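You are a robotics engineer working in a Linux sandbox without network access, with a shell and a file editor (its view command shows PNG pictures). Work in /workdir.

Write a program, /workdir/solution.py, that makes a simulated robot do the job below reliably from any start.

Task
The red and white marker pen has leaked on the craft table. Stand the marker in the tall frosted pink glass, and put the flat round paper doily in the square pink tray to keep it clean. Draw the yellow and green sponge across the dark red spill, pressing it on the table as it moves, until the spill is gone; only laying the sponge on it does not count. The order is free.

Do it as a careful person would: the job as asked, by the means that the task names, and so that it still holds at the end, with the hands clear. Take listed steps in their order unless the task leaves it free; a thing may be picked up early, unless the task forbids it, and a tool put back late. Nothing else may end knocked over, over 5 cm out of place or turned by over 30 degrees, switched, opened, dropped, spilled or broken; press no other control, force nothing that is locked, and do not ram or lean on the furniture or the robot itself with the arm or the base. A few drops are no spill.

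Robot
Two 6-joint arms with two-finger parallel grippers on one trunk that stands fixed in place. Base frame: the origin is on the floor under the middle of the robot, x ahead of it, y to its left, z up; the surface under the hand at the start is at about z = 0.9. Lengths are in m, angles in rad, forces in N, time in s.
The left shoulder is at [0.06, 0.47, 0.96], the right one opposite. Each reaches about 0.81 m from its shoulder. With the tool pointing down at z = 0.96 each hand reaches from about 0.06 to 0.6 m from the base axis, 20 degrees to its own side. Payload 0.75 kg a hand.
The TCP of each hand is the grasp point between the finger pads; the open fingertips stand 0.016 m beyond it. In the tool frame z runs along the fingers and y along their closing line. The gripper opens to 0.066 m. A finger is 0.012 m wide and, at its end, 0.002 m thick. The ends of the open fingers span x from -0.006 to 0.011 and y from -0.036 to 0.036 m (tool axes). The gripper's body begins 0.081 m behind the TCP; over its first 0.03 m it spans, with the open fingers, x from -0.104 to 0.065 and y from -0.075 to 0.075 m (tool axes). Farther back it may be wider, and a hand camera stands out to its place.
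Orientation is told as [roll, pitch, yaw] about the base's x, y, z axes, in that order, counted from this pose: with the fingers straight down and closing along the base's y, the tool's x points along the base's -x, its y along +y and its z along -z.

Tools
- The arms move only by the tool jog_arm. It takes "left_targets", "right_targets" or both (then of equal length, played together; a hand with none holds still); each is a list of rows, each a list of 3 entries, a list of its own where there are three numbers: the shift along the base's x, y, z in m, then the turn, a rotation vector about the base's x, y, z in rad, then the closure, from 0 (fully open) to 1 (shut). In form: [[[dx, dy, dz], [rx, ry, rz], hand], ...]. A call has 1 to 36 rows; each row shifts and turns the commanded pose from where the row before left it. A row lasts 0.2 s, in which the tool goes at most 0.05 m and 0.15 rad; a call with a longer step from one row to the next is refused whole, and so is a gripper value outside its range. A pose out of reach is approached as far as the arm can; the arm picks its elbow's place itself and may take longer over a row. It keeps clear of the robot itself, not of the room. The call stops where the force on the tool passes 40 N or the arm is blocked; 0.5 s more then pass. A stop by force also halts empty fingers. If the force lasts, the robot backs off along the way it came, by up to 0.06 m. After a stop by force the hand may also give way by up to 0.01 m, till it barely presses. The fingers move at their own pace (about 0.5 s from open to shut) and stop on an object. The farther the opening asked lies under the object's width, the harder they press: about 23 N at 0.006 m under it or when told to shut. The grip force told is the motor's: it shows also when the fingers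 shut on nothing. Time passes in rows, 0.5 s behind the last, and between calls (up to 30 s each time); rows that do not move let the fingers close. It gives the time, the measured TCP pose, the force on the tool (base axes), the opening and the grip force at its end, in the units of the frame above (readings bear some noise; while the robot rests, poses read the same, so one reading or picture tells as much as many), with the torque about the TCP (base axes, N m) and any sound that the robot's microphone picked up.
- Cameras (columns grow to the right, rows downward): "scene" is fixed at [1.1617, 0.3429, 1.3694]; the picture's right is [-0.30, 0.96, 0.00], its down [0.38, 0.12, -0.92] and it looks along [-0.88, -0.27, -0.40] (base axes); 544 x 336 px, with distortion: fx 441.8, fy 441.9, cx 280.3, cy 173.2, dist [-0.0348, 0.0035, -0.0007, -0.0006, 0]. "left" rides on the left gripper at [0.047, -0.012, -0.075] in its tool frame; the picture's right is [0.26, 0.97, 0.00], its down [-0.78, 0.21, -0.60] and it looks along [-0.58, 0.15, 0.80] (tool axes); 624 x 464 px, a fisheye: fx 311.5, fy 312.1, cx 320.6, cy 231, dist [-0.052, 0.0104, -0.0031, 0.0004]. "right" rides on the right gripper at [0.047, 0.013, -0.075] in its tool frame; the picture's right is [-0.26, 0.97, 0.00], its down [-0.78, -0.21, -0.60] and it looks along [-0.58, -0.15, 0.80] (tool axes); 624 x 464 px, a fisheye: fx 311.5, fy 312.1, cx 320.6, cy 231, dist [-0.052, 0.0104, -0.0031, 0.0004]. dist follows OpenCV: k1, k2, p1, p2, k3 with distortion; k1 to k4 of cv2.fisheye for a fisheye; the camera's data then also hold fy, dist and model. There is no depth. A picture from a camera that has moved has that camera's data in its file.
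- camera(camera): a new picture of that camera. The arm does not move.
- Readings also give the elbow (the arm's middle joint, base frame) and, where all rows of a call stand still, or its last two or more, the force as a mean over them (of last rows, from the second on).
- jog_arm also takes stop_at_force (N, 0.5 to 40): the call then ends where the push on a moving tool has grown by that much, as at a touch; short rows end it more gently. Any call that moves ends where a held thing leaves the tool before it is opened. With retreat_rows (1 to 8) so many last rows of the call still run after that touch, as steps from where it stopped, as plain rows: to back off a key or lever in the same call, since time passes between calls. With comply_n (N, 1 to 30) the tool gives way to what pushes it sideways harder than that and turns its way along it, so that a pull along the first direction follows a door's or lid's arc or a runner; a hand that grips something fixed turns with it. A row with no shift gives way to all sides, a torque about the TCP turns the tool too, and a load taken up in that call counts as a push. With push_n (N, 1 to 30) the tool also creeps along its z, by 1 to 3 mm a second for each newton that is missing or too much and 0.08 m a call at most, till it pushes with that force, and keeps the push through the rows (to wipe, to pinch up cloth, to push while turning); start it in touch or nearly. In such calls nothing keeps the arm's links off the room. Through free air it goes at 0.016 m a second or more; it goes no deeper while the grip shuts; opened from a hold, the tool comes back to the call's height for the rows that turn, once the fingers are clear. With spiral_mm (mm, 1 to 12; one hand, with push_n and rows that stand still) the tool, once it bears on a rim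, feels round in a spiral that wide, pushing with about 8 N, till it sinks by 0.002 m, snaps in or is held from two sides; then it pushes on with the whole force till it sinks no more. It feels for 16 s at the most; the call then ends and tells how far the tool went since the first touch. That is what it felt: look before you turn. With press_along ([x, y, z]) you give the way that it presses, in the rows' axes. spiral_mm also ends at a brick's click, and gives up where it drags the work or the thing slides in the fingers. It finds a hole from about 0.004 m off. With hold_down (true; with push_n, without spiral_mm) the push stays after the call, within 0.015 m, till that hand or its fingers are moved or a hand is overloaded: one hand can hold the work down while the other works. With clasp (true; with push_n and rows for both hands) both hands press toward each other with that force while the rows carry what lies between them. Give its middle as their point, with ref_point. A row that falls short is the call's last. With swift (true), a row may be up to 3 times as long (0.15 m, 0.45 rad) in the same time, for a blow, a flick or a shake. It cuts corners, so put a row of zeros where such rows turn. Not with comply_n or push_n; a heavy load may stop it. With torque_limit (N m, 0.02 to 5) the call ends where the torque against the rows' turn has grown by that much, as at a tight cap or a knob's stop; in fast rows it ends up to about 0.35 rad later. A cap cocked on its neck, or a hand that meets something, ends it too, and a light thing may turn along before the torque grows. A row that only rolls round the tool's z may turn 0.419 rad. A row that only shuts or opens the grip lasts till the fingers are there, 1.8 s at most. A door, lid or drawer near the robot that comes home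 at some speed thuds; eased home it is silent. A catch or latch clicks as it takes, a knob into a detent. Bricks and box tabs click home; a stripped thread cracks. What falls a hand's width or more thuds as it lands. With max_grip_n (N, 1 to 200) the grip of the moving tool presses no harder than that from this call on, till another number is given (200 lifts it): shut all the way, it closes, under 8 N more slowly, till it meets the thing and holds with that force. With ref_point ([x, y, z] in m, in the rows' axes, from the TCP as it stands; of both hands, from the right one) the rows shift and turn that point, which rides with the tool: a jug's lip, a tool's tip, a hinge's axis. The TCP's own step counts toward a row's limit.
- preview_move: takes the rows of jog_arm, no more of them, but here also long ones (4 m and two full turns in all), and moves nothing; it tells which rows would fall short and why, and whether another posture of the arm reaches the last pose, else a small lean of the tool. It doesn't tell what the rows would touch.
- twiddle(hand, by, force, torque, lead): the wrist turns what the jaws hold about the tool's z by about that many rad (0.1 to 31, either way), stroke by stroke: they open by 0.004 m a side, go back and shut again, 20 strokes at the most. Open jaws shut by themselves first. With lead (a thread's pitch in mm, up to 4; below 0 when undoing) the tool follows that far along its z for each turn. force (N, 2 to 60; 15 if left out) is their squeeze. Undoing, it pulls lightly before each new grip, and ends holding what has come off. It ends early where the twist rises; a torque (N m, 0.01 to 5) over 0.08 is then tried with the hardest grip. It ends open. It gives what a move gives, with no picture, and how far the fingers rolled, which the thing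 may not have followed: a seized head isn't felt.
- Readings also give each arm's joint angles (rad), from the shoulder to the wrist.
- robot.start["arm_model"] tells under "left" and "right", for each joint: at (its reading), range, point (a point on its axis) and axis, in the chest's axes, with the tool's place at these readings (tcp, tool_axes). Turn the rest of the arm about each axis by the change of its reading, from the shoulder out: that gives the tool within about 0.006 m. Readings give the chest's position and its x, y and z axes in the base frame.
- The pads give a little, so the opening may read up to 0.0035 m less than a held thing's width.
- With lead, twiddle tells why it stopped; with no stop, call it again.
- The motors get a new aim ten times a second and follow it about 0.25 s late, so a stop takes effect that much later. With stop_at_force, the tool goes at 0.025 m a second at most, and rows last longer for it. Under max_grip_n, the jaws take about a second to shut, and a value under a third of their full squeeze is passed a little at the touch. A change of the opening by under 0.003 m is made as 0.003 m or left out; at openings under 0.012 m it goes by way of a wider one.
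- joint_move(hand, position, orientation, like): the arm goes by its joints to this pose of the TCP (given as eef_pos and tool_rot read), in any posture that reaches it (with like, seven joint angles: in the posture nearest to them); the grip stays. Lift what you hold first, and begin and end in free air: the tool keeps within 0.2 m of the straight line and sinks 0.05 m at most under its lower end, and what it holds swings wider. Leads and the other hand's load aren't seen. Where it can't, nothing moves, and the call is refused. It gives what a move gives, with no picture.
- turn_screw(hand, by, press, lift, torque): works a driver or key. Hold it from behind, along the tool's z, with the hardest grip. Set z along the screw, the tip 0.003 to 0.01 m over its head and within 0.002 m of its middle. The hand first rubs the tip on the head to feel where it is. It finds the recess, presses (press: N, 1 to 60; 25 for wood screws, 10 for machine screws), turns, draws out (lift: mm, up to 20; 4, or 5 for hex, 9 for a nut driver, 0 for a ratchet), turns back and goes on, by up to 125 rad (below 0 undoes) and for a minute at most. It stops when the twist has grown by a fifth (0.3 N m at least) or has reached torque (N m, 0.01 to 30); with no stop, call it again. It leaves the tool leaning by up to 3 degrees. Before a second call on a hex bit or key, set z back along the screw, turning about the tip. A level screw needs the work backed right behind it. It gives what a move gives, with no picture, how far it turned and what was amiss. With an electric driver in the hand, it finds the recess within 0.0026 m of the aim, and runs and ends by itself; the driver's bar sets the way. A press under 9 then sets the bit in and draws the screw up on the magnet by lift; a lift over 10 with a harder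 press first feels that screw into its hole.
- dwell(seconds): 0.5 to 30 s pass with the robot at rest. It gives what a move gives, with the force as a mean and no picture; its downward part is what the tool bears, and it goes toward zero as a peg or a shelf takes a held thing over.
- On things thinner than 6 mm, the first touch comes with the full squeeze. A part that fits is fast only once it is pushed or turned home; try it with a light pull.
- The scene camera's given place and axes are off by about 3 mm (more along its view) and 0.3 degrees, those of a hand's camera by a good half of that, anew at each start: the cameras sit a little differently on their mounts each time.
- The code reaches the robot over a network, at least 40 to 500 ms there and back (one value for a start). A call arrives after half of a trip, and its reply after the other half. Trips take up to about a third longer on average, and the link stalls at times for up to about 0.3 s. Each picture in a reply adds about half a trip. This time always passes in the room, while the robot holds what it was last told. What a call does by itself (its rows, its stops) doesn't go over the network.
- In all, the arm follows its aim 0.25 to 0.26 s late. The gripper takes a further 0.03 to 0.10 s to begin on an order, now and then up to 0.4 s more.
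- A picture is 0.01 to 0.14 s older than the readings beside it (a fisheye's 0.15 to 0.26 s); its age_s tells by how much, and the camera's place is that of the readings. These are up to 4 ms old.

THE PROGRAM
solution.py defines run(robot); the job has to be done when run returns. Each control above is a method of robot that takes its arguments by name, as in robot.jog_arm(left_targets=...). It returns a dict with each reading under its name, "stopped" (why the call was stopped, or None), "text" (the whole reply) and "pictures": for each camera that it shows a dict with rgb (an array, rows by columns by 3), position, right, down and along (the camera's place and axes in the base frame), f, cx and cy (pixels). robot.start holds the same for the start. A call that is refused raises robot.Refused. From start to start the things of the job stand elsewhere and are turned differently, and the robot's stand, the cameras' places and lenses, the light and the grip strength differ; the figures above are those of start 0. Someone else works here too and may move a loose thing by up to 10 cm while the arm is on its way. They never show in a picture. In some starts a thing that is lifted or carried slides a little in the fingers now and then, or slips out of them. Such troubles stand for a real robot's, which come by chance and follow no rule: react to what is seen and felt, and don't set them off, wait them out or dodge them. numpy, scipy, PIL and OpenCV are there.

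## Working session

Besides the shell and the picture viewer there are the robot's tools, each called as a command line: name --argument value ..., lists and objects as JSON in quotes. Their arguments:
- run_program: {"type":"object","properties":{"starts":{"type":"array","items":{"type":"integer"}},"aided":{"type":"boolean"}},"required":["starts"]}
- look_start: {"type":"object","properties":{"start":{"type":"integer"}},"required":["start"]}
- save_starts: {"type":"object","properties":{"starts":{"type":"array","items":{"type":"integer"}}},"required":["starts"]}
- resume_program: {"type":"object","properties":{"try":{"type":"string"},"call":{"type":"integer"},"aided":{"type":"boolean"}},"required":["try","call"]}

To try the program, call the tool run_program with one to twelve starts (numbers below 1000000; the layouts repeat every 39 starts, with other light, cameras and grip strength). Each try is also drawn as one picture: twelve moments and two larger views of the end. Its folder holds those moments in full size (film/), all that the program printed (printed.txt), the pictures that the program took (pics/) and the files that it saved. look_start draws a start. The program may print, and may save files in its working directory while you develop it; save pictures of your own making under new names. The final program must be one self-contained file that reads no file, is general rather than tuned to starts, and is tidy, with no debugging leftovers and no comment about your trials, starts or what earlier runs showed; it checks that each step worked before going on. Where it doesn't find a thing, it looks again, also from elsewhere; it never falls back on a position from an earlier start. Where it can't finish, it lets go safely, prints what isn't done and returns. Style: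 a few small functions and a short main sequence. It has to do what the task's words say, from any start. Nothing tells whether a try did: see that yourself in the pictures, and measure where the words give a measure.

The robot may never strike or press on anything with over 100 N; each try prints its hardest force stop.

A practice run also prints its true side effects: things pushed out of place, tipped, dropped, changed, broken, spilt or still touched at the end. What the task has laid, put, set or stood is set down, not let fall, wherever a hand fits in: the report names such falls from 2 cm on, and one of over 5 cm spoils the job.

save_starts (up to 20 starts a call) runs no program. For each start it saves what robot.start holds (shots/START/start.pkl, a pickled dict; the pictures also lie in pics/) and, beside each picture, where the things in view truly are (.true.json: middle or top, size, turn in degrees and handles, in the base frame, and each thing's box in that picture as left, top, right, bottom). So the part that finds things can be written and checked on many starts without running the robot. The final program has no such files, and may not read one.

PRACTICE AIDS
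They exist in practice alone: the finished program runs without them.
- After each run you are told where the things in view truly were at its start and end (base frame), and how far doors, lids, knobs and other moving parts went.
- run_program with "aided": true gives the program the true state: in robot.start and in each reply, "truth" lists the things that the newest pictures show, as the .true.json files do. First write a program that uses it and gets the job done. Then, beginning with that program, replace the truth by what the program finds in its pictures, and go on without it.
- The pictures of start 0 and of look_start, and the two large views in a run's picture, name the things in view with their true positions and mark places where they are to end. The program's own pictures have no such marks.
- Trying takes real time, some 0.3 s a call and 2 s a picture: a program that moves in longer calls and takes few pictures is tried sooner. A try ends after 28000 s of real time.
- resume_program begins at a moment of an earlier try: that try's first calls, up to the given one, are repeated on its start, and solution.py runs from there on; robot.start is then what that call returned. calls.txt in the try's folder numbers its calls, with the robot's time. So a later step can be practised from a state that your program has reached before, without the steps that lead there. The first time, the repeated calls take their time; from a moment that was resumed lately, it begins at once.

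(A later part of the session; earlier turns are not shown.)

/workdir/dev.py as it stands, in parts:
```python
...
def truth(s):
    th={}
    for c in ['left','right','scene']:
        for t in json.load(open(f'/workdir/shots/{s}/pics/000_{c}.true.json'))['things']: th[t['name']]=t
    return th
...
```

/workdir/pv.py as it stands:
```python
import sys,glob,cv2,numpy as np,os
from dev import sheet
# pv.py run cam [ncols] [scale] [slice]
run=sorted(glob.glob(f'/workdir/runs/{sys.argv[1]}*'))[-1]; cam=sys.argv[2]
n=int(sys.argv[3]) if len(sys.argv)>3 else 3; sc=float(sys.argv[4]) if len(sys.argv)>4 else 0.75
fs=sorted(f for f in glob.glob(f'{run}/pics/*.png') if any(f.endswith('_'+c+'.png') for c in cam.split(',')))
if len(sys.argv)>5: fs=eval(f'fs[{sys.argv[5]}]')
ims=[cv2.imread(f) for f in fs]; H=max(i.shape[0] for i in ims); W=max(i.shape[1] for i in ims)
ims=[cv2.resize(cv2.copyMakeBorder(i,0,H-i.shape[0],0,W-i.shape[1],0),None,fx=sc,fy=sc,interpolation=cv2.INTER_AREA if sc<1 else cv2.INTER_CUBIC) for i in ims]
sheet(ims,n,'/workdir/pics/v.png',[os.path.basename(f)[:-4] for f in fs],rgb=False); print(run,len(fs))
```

View /workdir/start0/pics/000_scene.png

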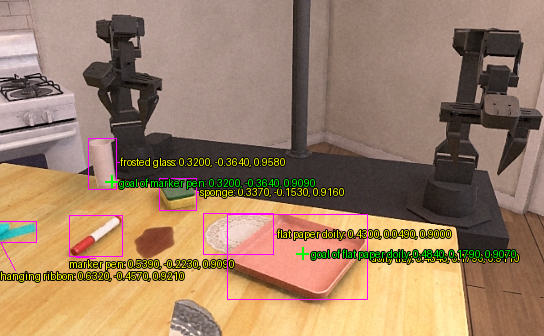

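```bash
cd /workdir; python3 - <<'E'
from dev import *
N={'marker pen','sponge','doily tray','flat paper doily','frosted glass','pink tumbler'}
for s in range(39):
    T=truth(s); o=[]
    for k,t in T.items():
        if k in N: continue
        c=t.get('centre',t.get('top'))
        ext=t.get('size') or np.ptp(np.array(t['corners']),axis=0).round(2).tolist()
        o.append(f"{k[:14]} {c[0]:.2f} {c[1]:.2f} {[round(e,2) for e in ext]}")
    print(f'{s:2d}',' | '.join(o))
E
cat runs/015_start0/printed.txt; ls runs/015_start0; tail -30 runs/015_start7/moves.txt
```

```text
 0 hanging ribbon 0.63 -0.46 [0.17, 0.16, 0.08]
 1 
 2 hanging ribbon 0.63 -0.46 [0.17, 0.16, 0.08]
 3 hanging ribbon 0.58 -0.51 [0.17, 0.16, 0.08]
 4 hanging ribbon 0.58 -0.46 [0.17, 0.16, 0.08] | bead dish 0.79 0.39 [0.1, 0.1, 0.03]
 5 hanging ribbon 0.58 -0.46 [0.17, 0.16, 0.08]
 6 hanging ribbon 0.58 -0.41 [0.17, 0.16, 0.08]
 7 hanging ribbon 0.58 -0.46 [0.17, 0.16, 0.08]
 8 
 9 hanging ribbon 0.58 -0.41 [0.17, 0.16, 0.08]
10 hanging ribbon 0.58 -0.41 [0.17, 0.16, 0.08]
11 hanging ribbon 0.58 -0.21 [0.17, 0.16, 0.08]
12 
13 hanging ribbon 0.63 -0.46 [0.17, 0.16, 0.08]
14 hanging ribbon 0.58 -0.41 [0.17, 0.16, 0.08]
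15 hanging ribbon 0.58 -0.41 [0.17, 0.16, 0.08]
16 hanging ribbon 0.63 -0.51 [0.17, 0.16, 0.08]
17 hanging ribbon 0.58 -0.51 [0.17, 0.16, 0.08]
18 hanging ribbon 0.58 -0.41 [0.17, 0.16, 0.08]
19 hanging ribbon 0.63 -0.46 [0.17, 0.16, 0.08]
20 hanging ribbon 0.58 -0.51 [0.17, 0.16, 0.08]
21 hanging ribbon 0.58 -0.41 [0.17, 0.16, 0.08]
22 
23 hanging ribbon 0.58 -0.51 [0.17, 0.16, 0.08]
24 hanging ribbon 0.58 -0.51 [0.17, 0.16, 0.08] | bead dish 0.79 0.34 [0.1, 0.1, 0.03]
25 hanging ribbon 0.58 -0.41 [0.17, 0.16, 0.08]
26 hanging ribbon 0.58 -0.46 [0.17, 0.16, 0.08]
27 hanging ribbon 0.58 -0.46 [0.17, 0.16, 0.08]
28 hanging ribbon 0.58 -0.21 [0.17, 0.16, 0.08] | pinched doily 0.71 0.34 [0.09, 0.07, 0.05]
29 
30 
31 hanging ribbon 0.63 -0.46 [0.17, 0.16, 0.08]
32 hanging ribbon 0.58 -0.41 [0.17, 0.16, 0.08]
33 hanging ribbon 0.58 -0.46 [0.17, 0.16, 0.08] | bead dish 0.79 0.39 [0.1, 0.1, 0.03]
34 hanging ribbon 0.63 -0.51 [0.17, 0.16, 0.08]
35 hanging ribbon 0.58 -0.46 [0.17, 0.16, 0.08]
36 hanging ribbon 0.58 -0.21 [0.17, 0.16, 0.08]
37 hanging ribbon 0.58 -0.46 [0.17, 0.16, 0.08]
38 
edge 0.26900000000000013
   fit doily 1 0.62 [0.424 0.044] 0.0 true [0.43, 0.049, 0.9]  
   route [0.304 0.01  0.9  ]
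   fit tray 1 0.71 [0.482 0.171] 1.3 true [0.484, 0.179, 0.911] 76.0 0
   best 1.74 [0.445 0.082 0.924] [-0.  0. -1.]
   fit tray 1 0.28 [0.467 0.175] 1.3 true [0.484, 0.179, 0.911] 76.0 0
   fit tray 1 0.59 [0.48 0.17] 1.32 true [0.484, 0.179, 0.911] 76.0 0
   best 1.74 [0.446 0.08  0.924] [-0.  0. -1.]
   fit tray 1 0.27 [0.467 0.167] 1.15 true [0.484, 0.179, 0.911] 76.0 0
   fit tray 1 0.59 [0.48  0.172] 1.29 true [0.484, 0.179, 0.911] 76.0 0
   best 1.74 [0.443 0.083 0.924] [-0.  0. -1.]
   fit tray 1 0.27 [0.465 0.176] 1.31 true [0.484, 0.179, 0.911] 76.0 0
   fit tray 1 0.6 [0.48  0.171] 1.3 true [0.484, 0.179, 0.911] 76.0 0
   best 1.74 [0.444 0.082 0.924] [-0.  0. -1.]
   fit tray 1 0.27 [0.467 0.176] 1.3 true [0.484, 0.179, 0.911] 76.0 0
   fit tray 1 0.62 [0.48 0.17] 1.31 true [0.484, 0.179, 0.911] 76.0 0
FAILED the tray was not where it had been seen
calls.txt
film
film.png
log.pkl
moves.txt
pics
printed.txt
solution.py
86 l t=153.1 5 [0.2003 0.0559 0.8942] [ 0.97  0.01 -0.25] F [-1.6, -3.2, -2.0] w 0.0449 0.1  
87 l t=154.0 1 [0.2023 0.0546 0.8989] [ 0.97  0.   -0.24] F [-3.1, -10.9, -8.4] w 0.0449 0.0  
88 l t=154.9 1 [0.2022 0.0541 0.904 ] [ 0.97  0.   -0.25] F [-1.5, -12.3, -8.0] w 0.0449 0.2  
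89 l t=156.1 2 [0.2022 0.0542 0.9042] [ 0.97  0.   -0.25] F [-1.0, -11.9, -8.4] w 0.0449 0.0  
90 camera left
91 l t=158.2 4 [0.2024 0.0544 0.9048] [ 0.97  0.   -0.25] F [-2.4, -11.0, -2.0] w 0.0014 26.2  
92 l t=160.0 5 [0.2024 0.0536 0.9813] [ 0.97 -0.   -0.25] F [2.1, 0.7, -7.1] w 0.0014 25.4  
93 l t=161.1 2 [0.2022 0.0536 0.9818] [ 0.97  0.   -0.24] F [1.9, -0.1, -8.3] w 0.0014 25.9  
94 camera left
95 camera scene
96 l t=162.9 1 [0.2022 0.0532 0.9986] [ 0.97 -0.   -0.25] F [2.2, 1.0, -7.4] w 0.0014 25.7  
97 l t=165.2 8 [0.3962 0.2786 1.0079] [ 0.6   0.48 -0.64] F [-0.4, -0.2, -6.8] w 0.0014 26.3  
98 camera scene
99 l t=167.9 8 [0.3994 0.2761 0.9456] [ 0.62  0.44 -0.65] F [0.2, -2.7, 6.9] w 0.0014 26.5  
100 l t=169.1 2 [0.3991 0.2774 0.9317] [ 0.61  0.45 -0.65] F [0.3, 1.2, 3.8] w 0.0014 26.5  
101 camera scene
102 l t=171.3 4 [0.3988 0.2777 0.9309] [ 0.61  0.46 -0.65] F [0.6, 1.1, 3.2] w 0.0194 0.0  
103 camera scene
104 l t=173.8 7 [0.3633 0.2546 0.9427] [ 0.6   0.48 -0.64] F [1.0, 1.0, -9.4] w 0.0194 0.1  
105 camera scene
106 l t=175.9 5 [0.3638 0.2524 1.023 ] [ 0.6   0.48 -0.64] F [1.5, -0.2, -8.0] w 0.0194 0.0  
107 l t=178.5 4 [0.3639 0.2522 1.0234] [ 0.6   0.48 -0.64] F [-1.6, 1.1, -0.5] w 0.066 0.1  
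108 l t=179.7 2 [0.3646 0.2484 1.0991] [ 0.6   0.48 -0.64] F [0.6, -0.2, -6.4] w 0.066 0.0  
109 l t=182.4 10 [0.4473 0.308  1.1358] [-0.08  0.04 -1.  ] F [-18.9, 8.2, -13.9] w 0.066 0.1  
110 l t=183.5 2 [0.4475 0.3078 1.1361] [-0.08  0.03 -1.  ] F [-18.4, 6.6, -13.8] w 0.066 0.1  
111 camera left
112 l t=184.9 1 [0.4477 0.3078 1.1362] [-0.08  0.03 -1.  ] F [-17.9, 6.3, -12.4] w 0.066 0.2  
113 l t=186.9 6 [0.2846 0.4477 1.2015] [-0. -0. -1.] F [9.3, -2.0, 8.2] w 0.066 0.1  
114 r t=187.8 1 [ 0.2861 -0.4537  1.2074] [ 0.02 -0.04 -1.  ] F [1.2, 0.2, 0.8] w 0.066 0.1  
115 r t=188.7 1 [ 0.2836 -0.4487  1.1989] [-0.01 -0.01 -1.  ] F [11.4, 1.7, 13.8] w 0.066 0.0  
```

```bash
cd /workdir; cat runs/014_start0/printed.txt; python3 pv.py 014_start0 right 3 0.75 9:18
```

```text
edge 0.27000000000000013
   fit glass 2 0.38 [ 0.308 -0.37 ] 0.0 true [0.32, -0.364, 0.958] -69.0 0
   fit marker 1 0.78 [ 0.53  -0.231] -0.04 true [0.539, -0.223, 0.909] -1.0 0
   best 0.75 [ 0.474 -0.229  0.922] [ 0.43 -0.02 -0.9 ]
   fit marker 1 0.62 [ 0.536 -0.231] 6.24 true [0.539, -0.223, 0.909] -1.0 0
   best 0.75 [ 0.479 -0.228  0.922] [ 0.43 -0.02 -0.9 ]
   best 1.15 [ 0.294 -0.365  1.039] [ 0.85 -0.3  -0.43]
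   pen 0.93 0.11 -0.005 tip [ 0.343 -0.427  1.044] [ 0.1  -0.04 -0.99] true [0.349, -0.417, 1.11] -24.0 96
   fit glass 1 0.0 [ 0.281 -0.398] 0.0 true [0.32, -0.364, 0.958] -69.0 0
   pen 0.9 0.11 -0.004 tip [ 0.308 -0.369  1.031] [-0. -0. -1.] true [0.32, -0.362, 1.098] -109.0 90
   fit sponge 1 0.77 [ 0.328 -0.159] 0.73 true [0.337, -0.153, 0.916]  
   best 0.71 [ 0.328 -0.159  0.928] [ 0.26  0.23 -0.94]
   fit sponge 1 0.62 [ 0.329 -0.159] 0.74 true [0.337, -0.153, 0.916]  
   best 0.71 [ 0.329 -0.159  0.928] [ 0.25  0.23 -0.94]
   spill [ 0.505 -0.117  0.9  ] [0.11  0.078 0.   ]
/workdir/runs/014_start0 9
```

View /workdir/pics/v.png

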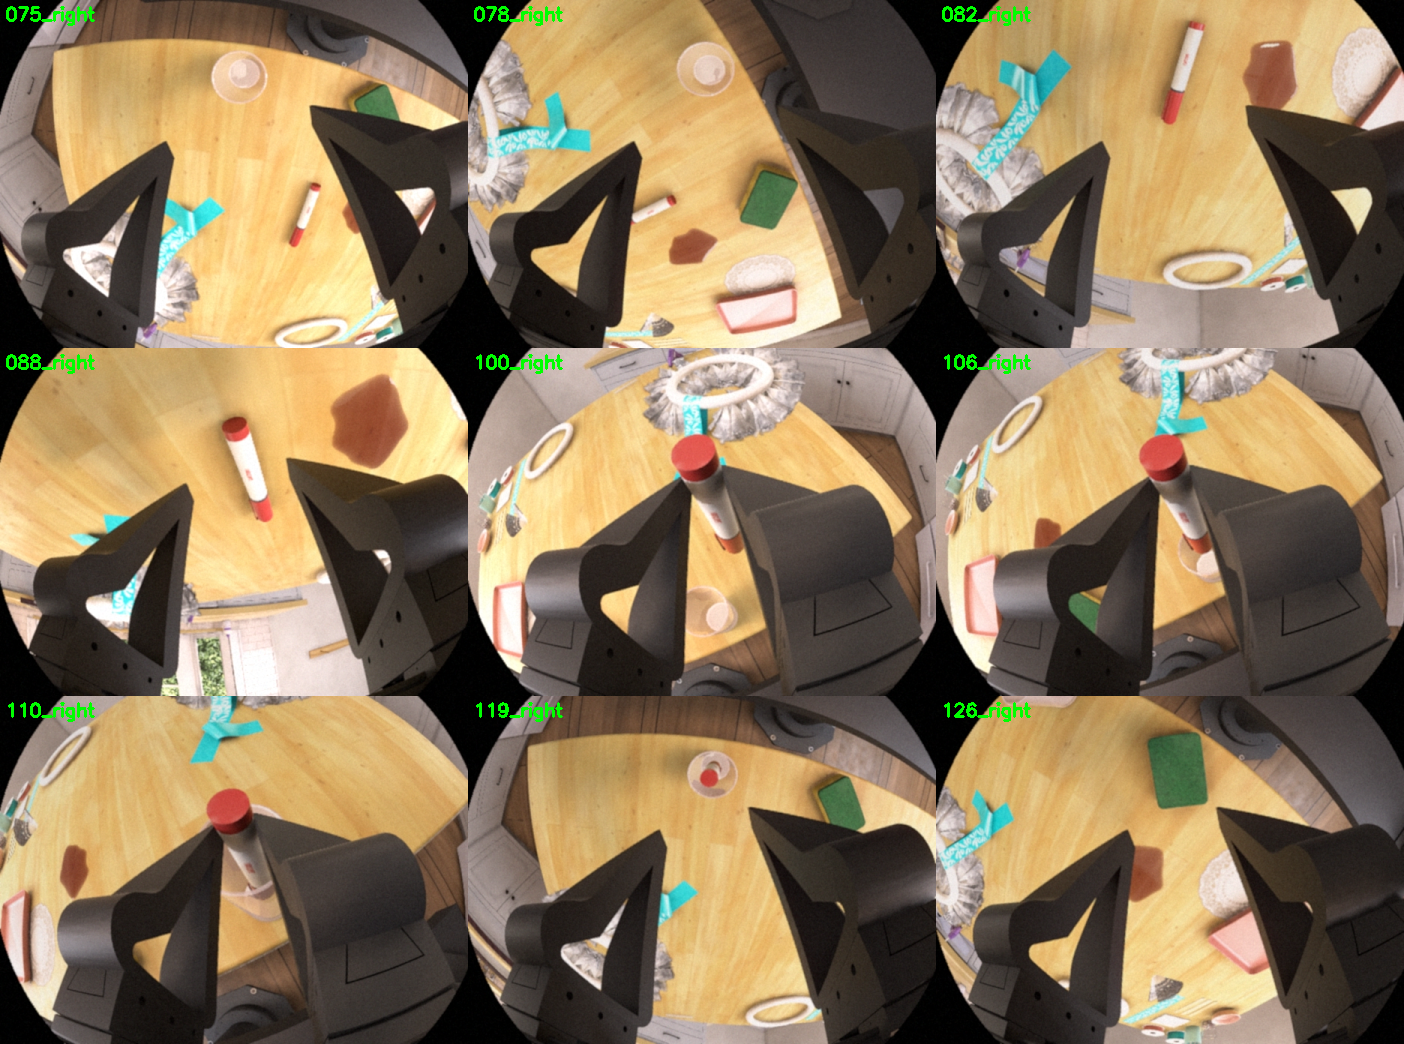

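```bash
cd /workdir; cat runs/015_start7/printed.txt; python3 pv.py 015_start7 left,scene 4 0.6 10:; sed -n 50,86p runs/015_start7/moves.txt
```

```text
edge 0.22900000000000006
   fit doily 1 0.94 [0.384 0.054] 0.0 true [0.38, 0.05, 0.9]  
   route [0.264 0.05  0.9  ]
   fit tray 1 0.77 [0.439 0.309] 0.8 true [0.438, 0.305, 0.911] -45.0 0
   best 0.75 [0.39  0.045 0.916] [ 0. -0. -1.]
   fit doily 1 0.61 [0.385 0.054] 0.0 true [0.38, 0.05, 0.9]  
   best 0.75 [0.39  0.045 0.916] [ 0. -0. -1.]
   fit doily 1 0.58 [0.256 0.055] 0.0 true [0.252, 0.052, 0.9]  
   best 0.64 [0.201 0.055 0.904] [ 0.97 -0.   -0.25]
   pinch 0.0014
   best 0.67 [0.399 0.278 0.932] [ 0.61  0.46 -0.64]
   low [ 0.    -0.003  0.014] top 0.949 open 1.0 z [0.904, 0.939, 0.926, 0.904]
   open [ 0.001 -0.003  0.014] top 0.94 open 1.0 z [0.904, 0.934, 0.922, 0.904]
   back [ 0.    -0.003  0.004] top 0.904 open 1.0 z [0.904, 0.904, 0.904, 0.904]
/workdir/runs/015_start7 13
50 r t=74.3 2 [ 0.3695 -0.1647  1.1609] [-0.2   0.41 -0.89] F [19.4, 13.5, 11.4] w 0.066 0.1  
51 camera right
52 r t=76.8 7 [ 0.3284 -0.2834  1.199 ] [-0.05  0.89 -0.46] F [14.5, -0.8, 8.2] w 0.066 0.0  
53 r t=78.0 2 [ 0.3282 -0.2838  1.199 ] [-0.04  0.89 -0.45] F [14.2, 1.2, 8.0] w 0.066 0.0  
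54 camera right
55 r t=79.3 1 [ 0.3281 -0.2839  1.1989] [-0.04  0.89 -0.45] F [13.0, 0.5, 7.0] w 0.066 0.0  
56 r t=83.7 17 [ 0.2805 -0.4515  1.202 ] [-0.04  0.02 -1.  ] F [2.1, -1.1, -7.0] w 0.066 0.1  
57 l t=111.5 10 [0.3569 0.0857 1.1217] [ 0.07 -0.09 -0.99] F [-12.4, 17.2, -13.8] w 0.066 0.0  
58 l t=112.7 2 [0.3576 0.084  1.1217] [ 0.07 -0.09 -0.99] F [-12.8, 18.8, -14.5] w 0.066 0.0  
59 camera left
60 l t=115.3 6 [0.4481 0.3019 1.1395] [-0.09  0.04 -1.  ] F [-18.6, 7.0, -14.6] w 0.066 0.1  
61 l t=116.5 2 [0.4482 0.3019 1.1395] [-0.09  0.04 -1.  ] F [-11.7, 5.4, -9.1] w 0.066 0.0  
62 camera left
63 l t=118.6 4 [0.4483 0.3019 1.1395] [-0.09  0.04 -1.  ] F [-11.1, 3.3, -6.5] w 0.066 0.0  
64 l t=120.9 7 [0.3732 0.0725 1.0782] [-0.01  0.   -1.  ] F [-15.7, 19.7, -12.4] w 0.066 0.0  
65 l t=122.3 3 [0.3876 0.0459 0.9774] [ 0.  0. -1.] F [4.4, -5.3, 6.0] w 0.066 0.0  
66 l t=123.5 2 [0.3873 0.0458 0.976 ] [ 0.  0. -1.] F [2.3, -2.9, 4.9] w 0.066 0.0  
67 camera left
68 l t=125.7 4 [0.3872 0.0458 0.9754] [ 0.  0. -1.] F [2.7, -3.5, 5.3] w 0.0 19.9  
69 l t=127.1 3 [0.3886 0.0438 0.928 ] [ 0.01 -0.   -1.  ] F [2.3, -3.4, 5.8] w 0.0 20.4  
70 l t=128.0 1 [0.3895 0.0434 0.924 ] [ 0. -0. -1.] F [0.4, -1.5, 5.3] w 0.0 20.7  
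71 l t=129.7 5 [0.3917 0.0417 0.9175] [ 0.01 -0.02 -1.  ] F [5.6, -8.2, 21.7] w 0.0 19.8  
72 l t=132.7 11 [0.2806 0.0418 0.9179] [ 0.03 -0.03 -1.  ] F [11.7, -11.2, 20.8] w 0.0 20.6  
73 l t=133.6 1 [0.2714 0.041  0.9178] [ 0.03 -0.03 -1.  ] F [10.8, -10.5, 21.2] w 0.0 20.4  
74 l t=135.1 4 [0.2579 0.0445 0.9443] [-0.01  0.04 -1.  ] F [-0.4, 2.5, -7.5] w 0.0 20.0  
75 l t=137.1 4 [0.2578 0.044  0.9459] [-0.01  0.03 -1.  ] F [-0.3, 1.3, -6.5] w 0.066 0.0  
76 l t=138.6 4 [0.2584 0.0414 1.1131] [-0.    0.01 -1.  ] F [-9.1, 20.2, -12.9] w 0.066 0.1  
77 l t=139.6 1 [0.2599 0.0557 1.1133] [-0.01  0.02 -1.  ] F [10.2, -22.4, 13.3] w 0.066 0.0  
78 l t=140.7 2 [0.2606 0.0569 1.1134] [-0.01  0.02 -1.  ] F [4.1, -11.1, 3.0] w 0.066 0.0  
79 camera left
80 l t=142.9 4 [0.2606 0.0571 1.1139] [-0.01  0.02 -1.  ] F [6.8, -14.1, 5.1] w 0.0449 0.1  
81 l t=146.4 14 [0.1391 0.0549 1.1038] [ 0.97 -0.02 -0.25] F [-5.1, -15.2, 0.4] w 0.0449 0.0  
82 l t=148.0 4 [0.1419 0.0584 0.9907] [ 0.97 -0.01 -0.24] F [-2.6, -2.7, 4.3] w 0.0449 0.0  
83 l t=149.7 5 [0.1418 0.0572 0.9019] [ 0.97 -0.01 -0.25] F [-2.0, -3.7, 4.6] w 0.0449 0.2  
84 l t=150.8 2 [0.1418 0.0576 0.9013] [ 0.97 -0.   -0.25] F [-0.4, -1.0, 3.7] w 0.0449 0.0  
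85 camera left
86 l t=153.1 5 [0.2003 0.0559 0.8942] [ 0.97  0.01 -0.25] F [-1.6, -3.2, -2.0] w 0.0449 0.1  
```

View /workdir/pics/v.png

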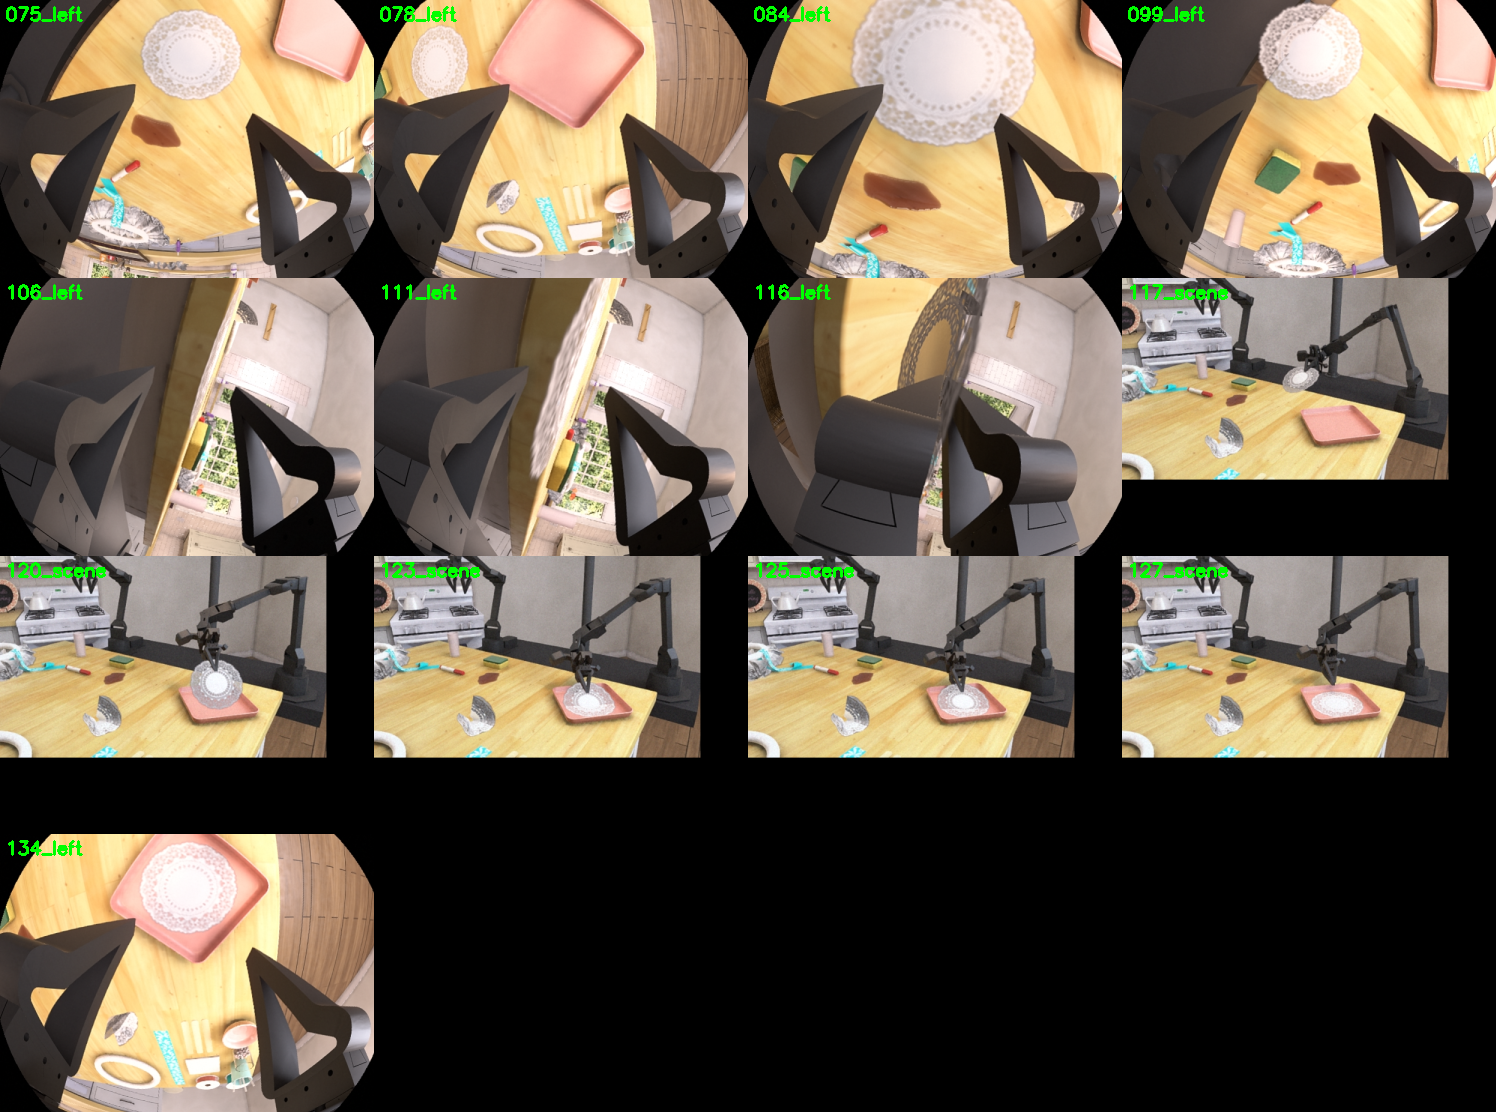

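```bash
cd /workdir; sed -n 64,175p runs/014_start0/moves.txt | cut -c1-130
```

```text
64 r t=120.3 2 [ 0.5023 -0.2439  1.1042] [ 0.1   0.02 -0.99] F [-21.5, -10.9, -14.2] w 0.0659 0.0  
65 camera right
66 r t=123.2 4 [ 0.5028 -0.2446  1.1044] [ 0.1   0.02 -0.99] F [-10.3, -4.8, -5.5] w 0.045 0.0  
67 r t=125.2 6 [ 0.4508 -0.2255  1.0903] [ 0.41 -0.04 -0.91] F [15.2, 12.2, 8.0] w 0.045 0.0  
68 r t=126.6 3 [ 0.4424 -0.2284  0.9845] [ 0.45 -0.01 -0.89] F [9.1, 7.2, 4.1] w 0.045 0.0  
69 r t=127.9 2 [ 0.4419 -0.2289  0.9826] [ 0.45 -0.01 -0.89] F [8.8, 7.0, 4.4] w 0.045 0.2  
70 camera right
71 r t=129.9 3 [ 0.466  -0.2326  0.9445] [ 0.44 -0.02 -0.9 ] F [-12.7, -7.8, -2.2] w 0.045 0.0  
72 r t=131.0 1 [ 0.4728 -0.2271  0.9393] [ 0.44 -0.02 -0.9 ] F [-12.9, -9.1, -3.3] w 0.045 0.1  
73 r t=132.2 2 [ 0.4783 -0.2278  0.9237] [ 0.43 -0.02 -0.9 ] F [-11.1, -7.3, 0.6] w 0.045 0.1  
74 r t=134.0 4 [ 0.4799 -0.227   0.9244] [ 0.43 -0.02 -0.9 ] F [-8.0, -4.5, 1.0] w 0.0157 23.0  
75 r t=135.4 3 [ 0.4795 -0.2277  0.9545] [ 0.41 -0.04 -0.91] F [-1.0, -0.7, -9.2] w 0.0157 22.8  
76 r t=137.6 6 [ 0.4841 -0.2243  1.2093] [ 0.43 -0.01 -0.9 ] F [-18.3, -11.2, -19.3] w 0.0157 22.5  
77 r t=143.6 25 [ 0.3174 -0.4159  1.1915] [ 0.83 -0.32 -0.46] F [7.4, 5.9, 9.1] w 0.0157 23.3  
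78 r t=144.6 1 [ 0.3169 -0.4162  1.1629] [ 0.85 -0.3  -0.44] F [2.9, 7.6, 7.1] w 0.0157 23.1  
79 r t=145.8 2 [ 0.3165 -0.4167  1.1619] [ 0.85 -0.3  -0.44] F [3.9, 8.2, 7.4] w 0.0157 23.0  
80 camera right
81 r t=148.5 3 [ 0.2936 -0.3698  1.1512] [ 0.81 -0.28 -0.52] F [-0.4, -7.5, -8.9] w 0.0157 22.7  
82 r t=149.5 1 [ 0.2932 -0.362   1.1514] [ 0.8  -0.28 -0.54] F [-3.3, -7.4, -8.3] w 0.0157 23.0  
83 r t=150.7 1 [ 0.2932 -0.3633  1.1516] [ 0.8  -0.28 -0.53] F [0.7, 3.2, 2.8] w 0.0157 22.9  
84 r t=151.9 2 [ 0.2934 -0.3632  1.1521] [ 0.8  -0.29 -0.53] F [4.3, 2.4, 3.3] w 0.0157 23.2  
85 camera right
86 r t=154.3 3 [ 0.2932 -0.3649  1.1015] [ 0.8  -0.28 -0.54] F [0.0, 9.0, 6.3] w 0.0157 22.9  
87 r t=156.0 4 [ 0.2933 -0.3665  1.0383] [ 0.8  -0.27 -0.53] F [-2.4, 2.3, 6.8] w 0.0157 23.1  
88 r t=157.2 2 [ 0.2932 -0.3666  1.0377] [ 0.8  -0.27 -0.53] F [-2.3, 1.6, 6.6] w 0.0157 22.7  
89 camera right
90 r t=159.6 4 [ 0.2936 -0.3662  1.0371] [ 0.8  -0.28 -0.53] F [2.4, -0.5, 5.7] w 0.0397 0.1  
91 r t=161.2 4 [ 0.2554 -0.3523  1.0765] [ 0.8  -0.29 -0.52] F [2.4, -0.2, -8.0] w 0.0397 0.1  
92 r t=162.8 4 [ 0.2539 -0.3505  1.1357] [ 0.8  -0.29 -0.52] F [3.4, 1.1, -8.6] w 0.0397 0.0  
93 r t=163.8 1 [ 0.2533 -0.351   1.1614] [ 0.8  -0.29 -0.53] F [2.3, -2.3, -8.2] w 0.0397 0.1  
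94 r t=168.8 21 [ 0.3204 -0.3658  1.178 ] [-0.11 -0.06 -0.99] F [-11.6, -4.1, -13.2] w 0.0397 0.0  
95 r t=170.0 2 [ 0.3205 -0.3656  1.1782] [-0.11 -0.06 -0.99] F [-11.5, -3.5, -11.6] w 0.0397 0.0  
96 camera right
97 l t=171.6 1 [0.2754 0.4452 1.2083] [-0.02 -0.02 -1.  ] F [-0.2, 0.5, 0.7] w 0.0659 0.1  
98 l t=172.6 1 [0.2809 0.4491 1.1994] [-0.01  0.   -1.  ] F [8.5, -1.2, 11.5] w 0.0659 0.0  
99 r t=173.6 1 [ 0.3208 -0.3655  1.1787] [-0.11 -0.06 -0.99] F [-7.1, -2.5, -8.0] w 0.0397 0.1  
100 r t=175.2 4 [ 0.2853 -0.4483  1.1994] [-0.01  0.   -1.  ] F [8.9, 1.4, 12.9] w 0.0397 0.1  
101 r t=177.7 8 [ 0.3325 -0.1553  1.1402] [-0.06 -0.07 -1.  ] F [-13.9, -16.2, -15.9] w 0.0397 0.1  
102 r t=178.9 2 [ 0.333  -0.1533  1.1394] [-0.06 -0.07 -1.  ] F [-15.3, -17.7, -16.6] w 0.0397 0.2  
103 camera right
104 r t=181.5 4 [ 0.3326 -0.1534  1.14  ] [-0.06 -0.07 -1.  ] F [-13.7, -17.5, -15.8] w 0.0658 0.1  
105 r t=183.1 4 [ 0.3139 -0.1705  1.0938] [ 0.24  0.21 -0.95] F [9.1, 10.3, 7.8] w 0.0658 0.0  
106 r t=184.5 3 [ 0.3105 -0.1734  0.9942] [ 0.28  0.25 -0.93] F [1.2, 1.1, 6.6] w 0.0658 0.1  
107 r t=185.7 2 [ 0.3104 -0.1737  0.9925] [ 0.28  0.25 -0.93] F [1.8, 1.4, 7.2] w 0.0658 0.0  
108 camera right
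109 r t=187.7 3 [ 0.3254 -0.1634  0.9532] [ 0.24  0.22 -0.95] F [-10.3, -10.0, -2.2] w 0.0658 0.0  
110 r t=188.7 1 [ 0.3293 -0.1598  0.9574] [ 0.26  0.23 -0.94] F [-8.9, -11.0, -1.4] w 0.0658 0.0  
111 r t=189.9 2 [ 0.3299 -0.1593  0.9578] [ 0.26  0.23 -0.94] F [-8.7, -7.8, -0.7] w 0.0658 0.0  
112 camera right
113 r t=192.0 4 [ 0.3316 -0.1554  0.9336] [ 0.26  0.24 -0.93] F [1.5, 1.9, 7.6] w 0.0658 0.1  
114 r t=193.1 1 [ 0.3287 -0.1582  0.9277] [ 0.25  0.23 -0.94] F [1.7, 2.2, 7.5] w 0.0658 0.0  
115 r t=194.3 2 [ 0.3281 -0.1586  0.927 ] [ 0.25  0.23 -0.94] F [1.0, 1.6, 6.6] w 0.0658 0.0  
116 camera right
117 r t=196.7 4 [ 0.3283 -0.1589  0.9263] [ 0.25  0.24 -0.94] F [1.7, 1.8, 6.3] w 0.0466 5.1  
118 r t=198.2 3 [ 0.3272 -0.1622  0.949 ] [ 0.23  0.2  -0.95] F [-0.1, -0.3, -9.4] w 0.0466 5.3  
119 r t=199.3 1 [ 0.3274 -0.1617  0.9598] [ 0.23  0.2  -0.95] F [0.0, -1.4, -9.6] w 0.0466 5.5  
120 r t=201.5 7 [ 0.5643 -0.1369  0.9704] [ 0.28  0.24 -0.93] F [-21.5, -12.5, -6.5] w 0.0466 5.7  
121 r t=202.5 1 [ 0.5668 -0.1372  0.9566] [ 0.27  0.21 -0.94] F [-24.1, -15.7, -7.5] w 0.0466 5.0  
122 r t=203.9 2 [ 0.5644 -0.1353  0.9288] [ 0.27  0.21 -0.94] F [-1.0, -1.8, 2.1] w 0.0466 5.5  
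123 r t=205.5 4 [ 0.5657 -0.1331  0.9217] [ 0.28  0.22 -0.93] F [12.1, 6.7, 10.4] w 0.0467 5.7  
124 r t=208.1 9 [ 0.4521 -0.1359  0.9194] [ 0.29  0.21 -0.93] F [17.3, 8.6, 8.4] w 0.0466 5.7  
125 r t=209.5 3 [ 0.4424 -0.136   0.9468] [ 0.25  0.19 -0.95] F [0.1, -1.3, -8.1] w 0.0466 5.5  
126 r t=210.6 1 [ 0.4421 -0.1343  0.9599] [ 0.25  0.19 -0.95] F [-0.4, 0.0, -9.2] w 0.0466 5.5  
127 r t=212.2 4 [ 0.4623 -0.1488  1.1388] [ 0.19  0.16 -0.97] F [-19.1, -14.2, -15.2] w 0.0466 5.1  
128 r t=213.4 2 [ 0.4627 -0.1489  1.138 ] [ 0.18  0.15 -0.97] F [-22.1, -16.2, -18.2] w 0.0466 5.7  
129 camera right
130 r t=216.1 6 [ 0.5579 -0.1002  0.956 ] [ 0.26  0.21 -0.94] F [-25.3, -17.5, -6.0] w 0.0466 5.4  
131 r t=217.3 1 [ 0.5669 -0.0953  0.9568] [ 0.27  0.22 -0.94] F [-27.4, -18.8, -8.0] w 0.0466 6.1  
132 r t=218.5 2 [ 0.5669 -0.0951  0.9227] [ 0.26  0.2  -0.94] F [23.6, 17.5, 7.4] w 0.0466 6.1  
133 r t=219.5 1 [ 0.5642 -0.0967  0.923 ] [ 0.26  0.21 -0.94] F [27.5, 19.6, 4.2] w 0.0466 5.6  
134 r t=220.6 1 [ 0.564  -0.0974  0.9265] [ 0.27  0.21 -0.94] F [26.8, 19.1, 1.1] w 0.0466 6.0  
135 r t=221.6 1 [ 0.562  -0.0966  0.9289] [ 0.26  0.21 -0.94] F [-6.2, -3.6, -8.5] w 0.0466 5.3  
136 r t=223.2 4 [ 0.5638 -0.0946  0.9229] [ 0.27  0.22 -0.94] F [25.9, 18.6, 4.0] w 0.0466 5.2  
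137 r t=225.9 9 [ 0.4452 -0.0975  0.9264] [ 0.28  0.21 -0.94] F [15.7, 14.7, 0.5] w 0.0466 5.2  
138 r t=227.3 3 [ 0.445  -0.0971  0.969 ] [ 0.27  0.2  -0.94] F [-0.9, -1.3, -9.5] w 0.0466 5.5  
139 r t=228.9 4 [ 0.4585 -0.1475  1.1414] [ 0.18  0.16 -0.97] F [-18.6, -15.2, -15.4] w 0.0466 5.5  
140 r t=230.1 2 [ 0.4588 -0.1474  1.1399] [ 0.18  0.15 -0.97] F [-20.8, -16.9, -18.2] w 0.0466 4.9  
141 camera right
142 r t=232.6 6 [ 0.3306 -0.1607  0.956 ] [ 0.24  0.22 -0.95] F [12.0, 11.9, 0.6] w 0.0466 5.9  
143 r t=233.6 1 [ 0.3269 -0.1599  0.9551] [ 0.25  0.23 -0.94] F [11.8, 11.9, 0.3] w 0.0466 4.9  
144 r t=234.9 2 [ 0.3277 -0.1587  0.9393] [ 0.27  0.26 -0.93] F [2.4, 0.5, 6.8] w 0.0466 5.6  
145 r t=236.0 1 [ 0.3262 -0.1587  0.9251] [ 0.25  0.24 -0.94] F [-5.4, -4.0, 1.4] w 0.0466 5.6  
146 r t=237.8 4 [ 0.3269 -0.1593  0.9229] [ 0.25  0.23 -0.94] F [-2.3, -3.2, 2.4] w 0.0656 0.0  
147 r t=239.6 5 [ 0.3267 -0.1605  0.9873] [ 0.22  0.21 -0.95] F [-0.4, -0.5, -9.7] w 0.0656 0.1  
148 l t=240.6 1 [0.2802 0.4499 1.1991] [-0.01  0.   -1.  ] F [0.9, 0.1, 0.3] w 0.0659 0.1  
149 l t=241.8 1 [0.2807 0.4503 1.1991] [-0.  0. -1.] F [3.6, 1.0, 3.0] w 0.0659 0.1  
150 r t=243.2 3 [ 0.33   -0.1572  1.1013] [ 0.23  0.22 -0.95] F [-2.5, -2.0, -8.7] w 0.0656 0.1  
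151 r t=245.6 8 [ 0.2824 -0.4481  1.2097] [ 0.01  0.   -1.  ] F [-1.1, 0.8, -10.3] w 0.0656 0.0  
```

```bash
cd /workdir; python3 pv.py 014_start6 right 4 0.6 12:; cat runs/014_start6/printed.txt
```

```text
/workdir/runs/014_start6 11
edge 0.22700000000000006
   fit glass 2 0.38 [ 0.346 -0.266] 0.0 true [0.344, -0.266, 0.958] 105.0 0
   fit marker 1 0.8 [ 0.37  -0.166] 3.25 true [0.365, -0.165, 0.909] -173.0 0
   best 0.73 [ 0.426 -0.16   0.922] [-0.43 -0.05 -0.9 ]
   fit marker 1 0.59 [ 0.363 -0.168] 3.24 true [0.365, -0.165, 0.909] -173.0 0
   best 0.75 [ 0.42  -0.162  0.922] [-0.43 -0.04 -0.9 ]
   best 1.15 [ 0.333 -0.261  1.038] [ 0.85 -0.3  -0.43]
   pen 0.97 0.0 -0.005 tip [ 0.371 -0.319  1.048] [ 0.01  0.   -1.  ] true [0.368, -0.318, 1.117] 35.0 91
   fit glass 1 0.0 [ 0.318 -0.293] 0.0 true [0.344, -0.266, 0.958] 105.0 0
   pen 0.97 -0.01 -0.005 tip [ 0.344 -0.264  1.03 ] [-0.01  0.   -1.  ] true [0.343, -0.263, 1.1] 49.0 90
   fit sponge 1 0.76 [ 0.271 -0.028] 1.66 true [0.269, -0.028, 0.916]  
   best 0.71 [ 0.271 -0.028  0.928] [-0.03  0.34 -0.94]
   fit sponge 1 0.65 [ 0.272 -0.028] 1.65 true [0.269, -0.028, 0.916]  
   best 0.71 [ 0.271 -0.028  0.928] [-0.03  0.34 -0.94]
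   spill [ 0.465 -0.058  0.9  ] [0.108 0.076 0.   ]
```

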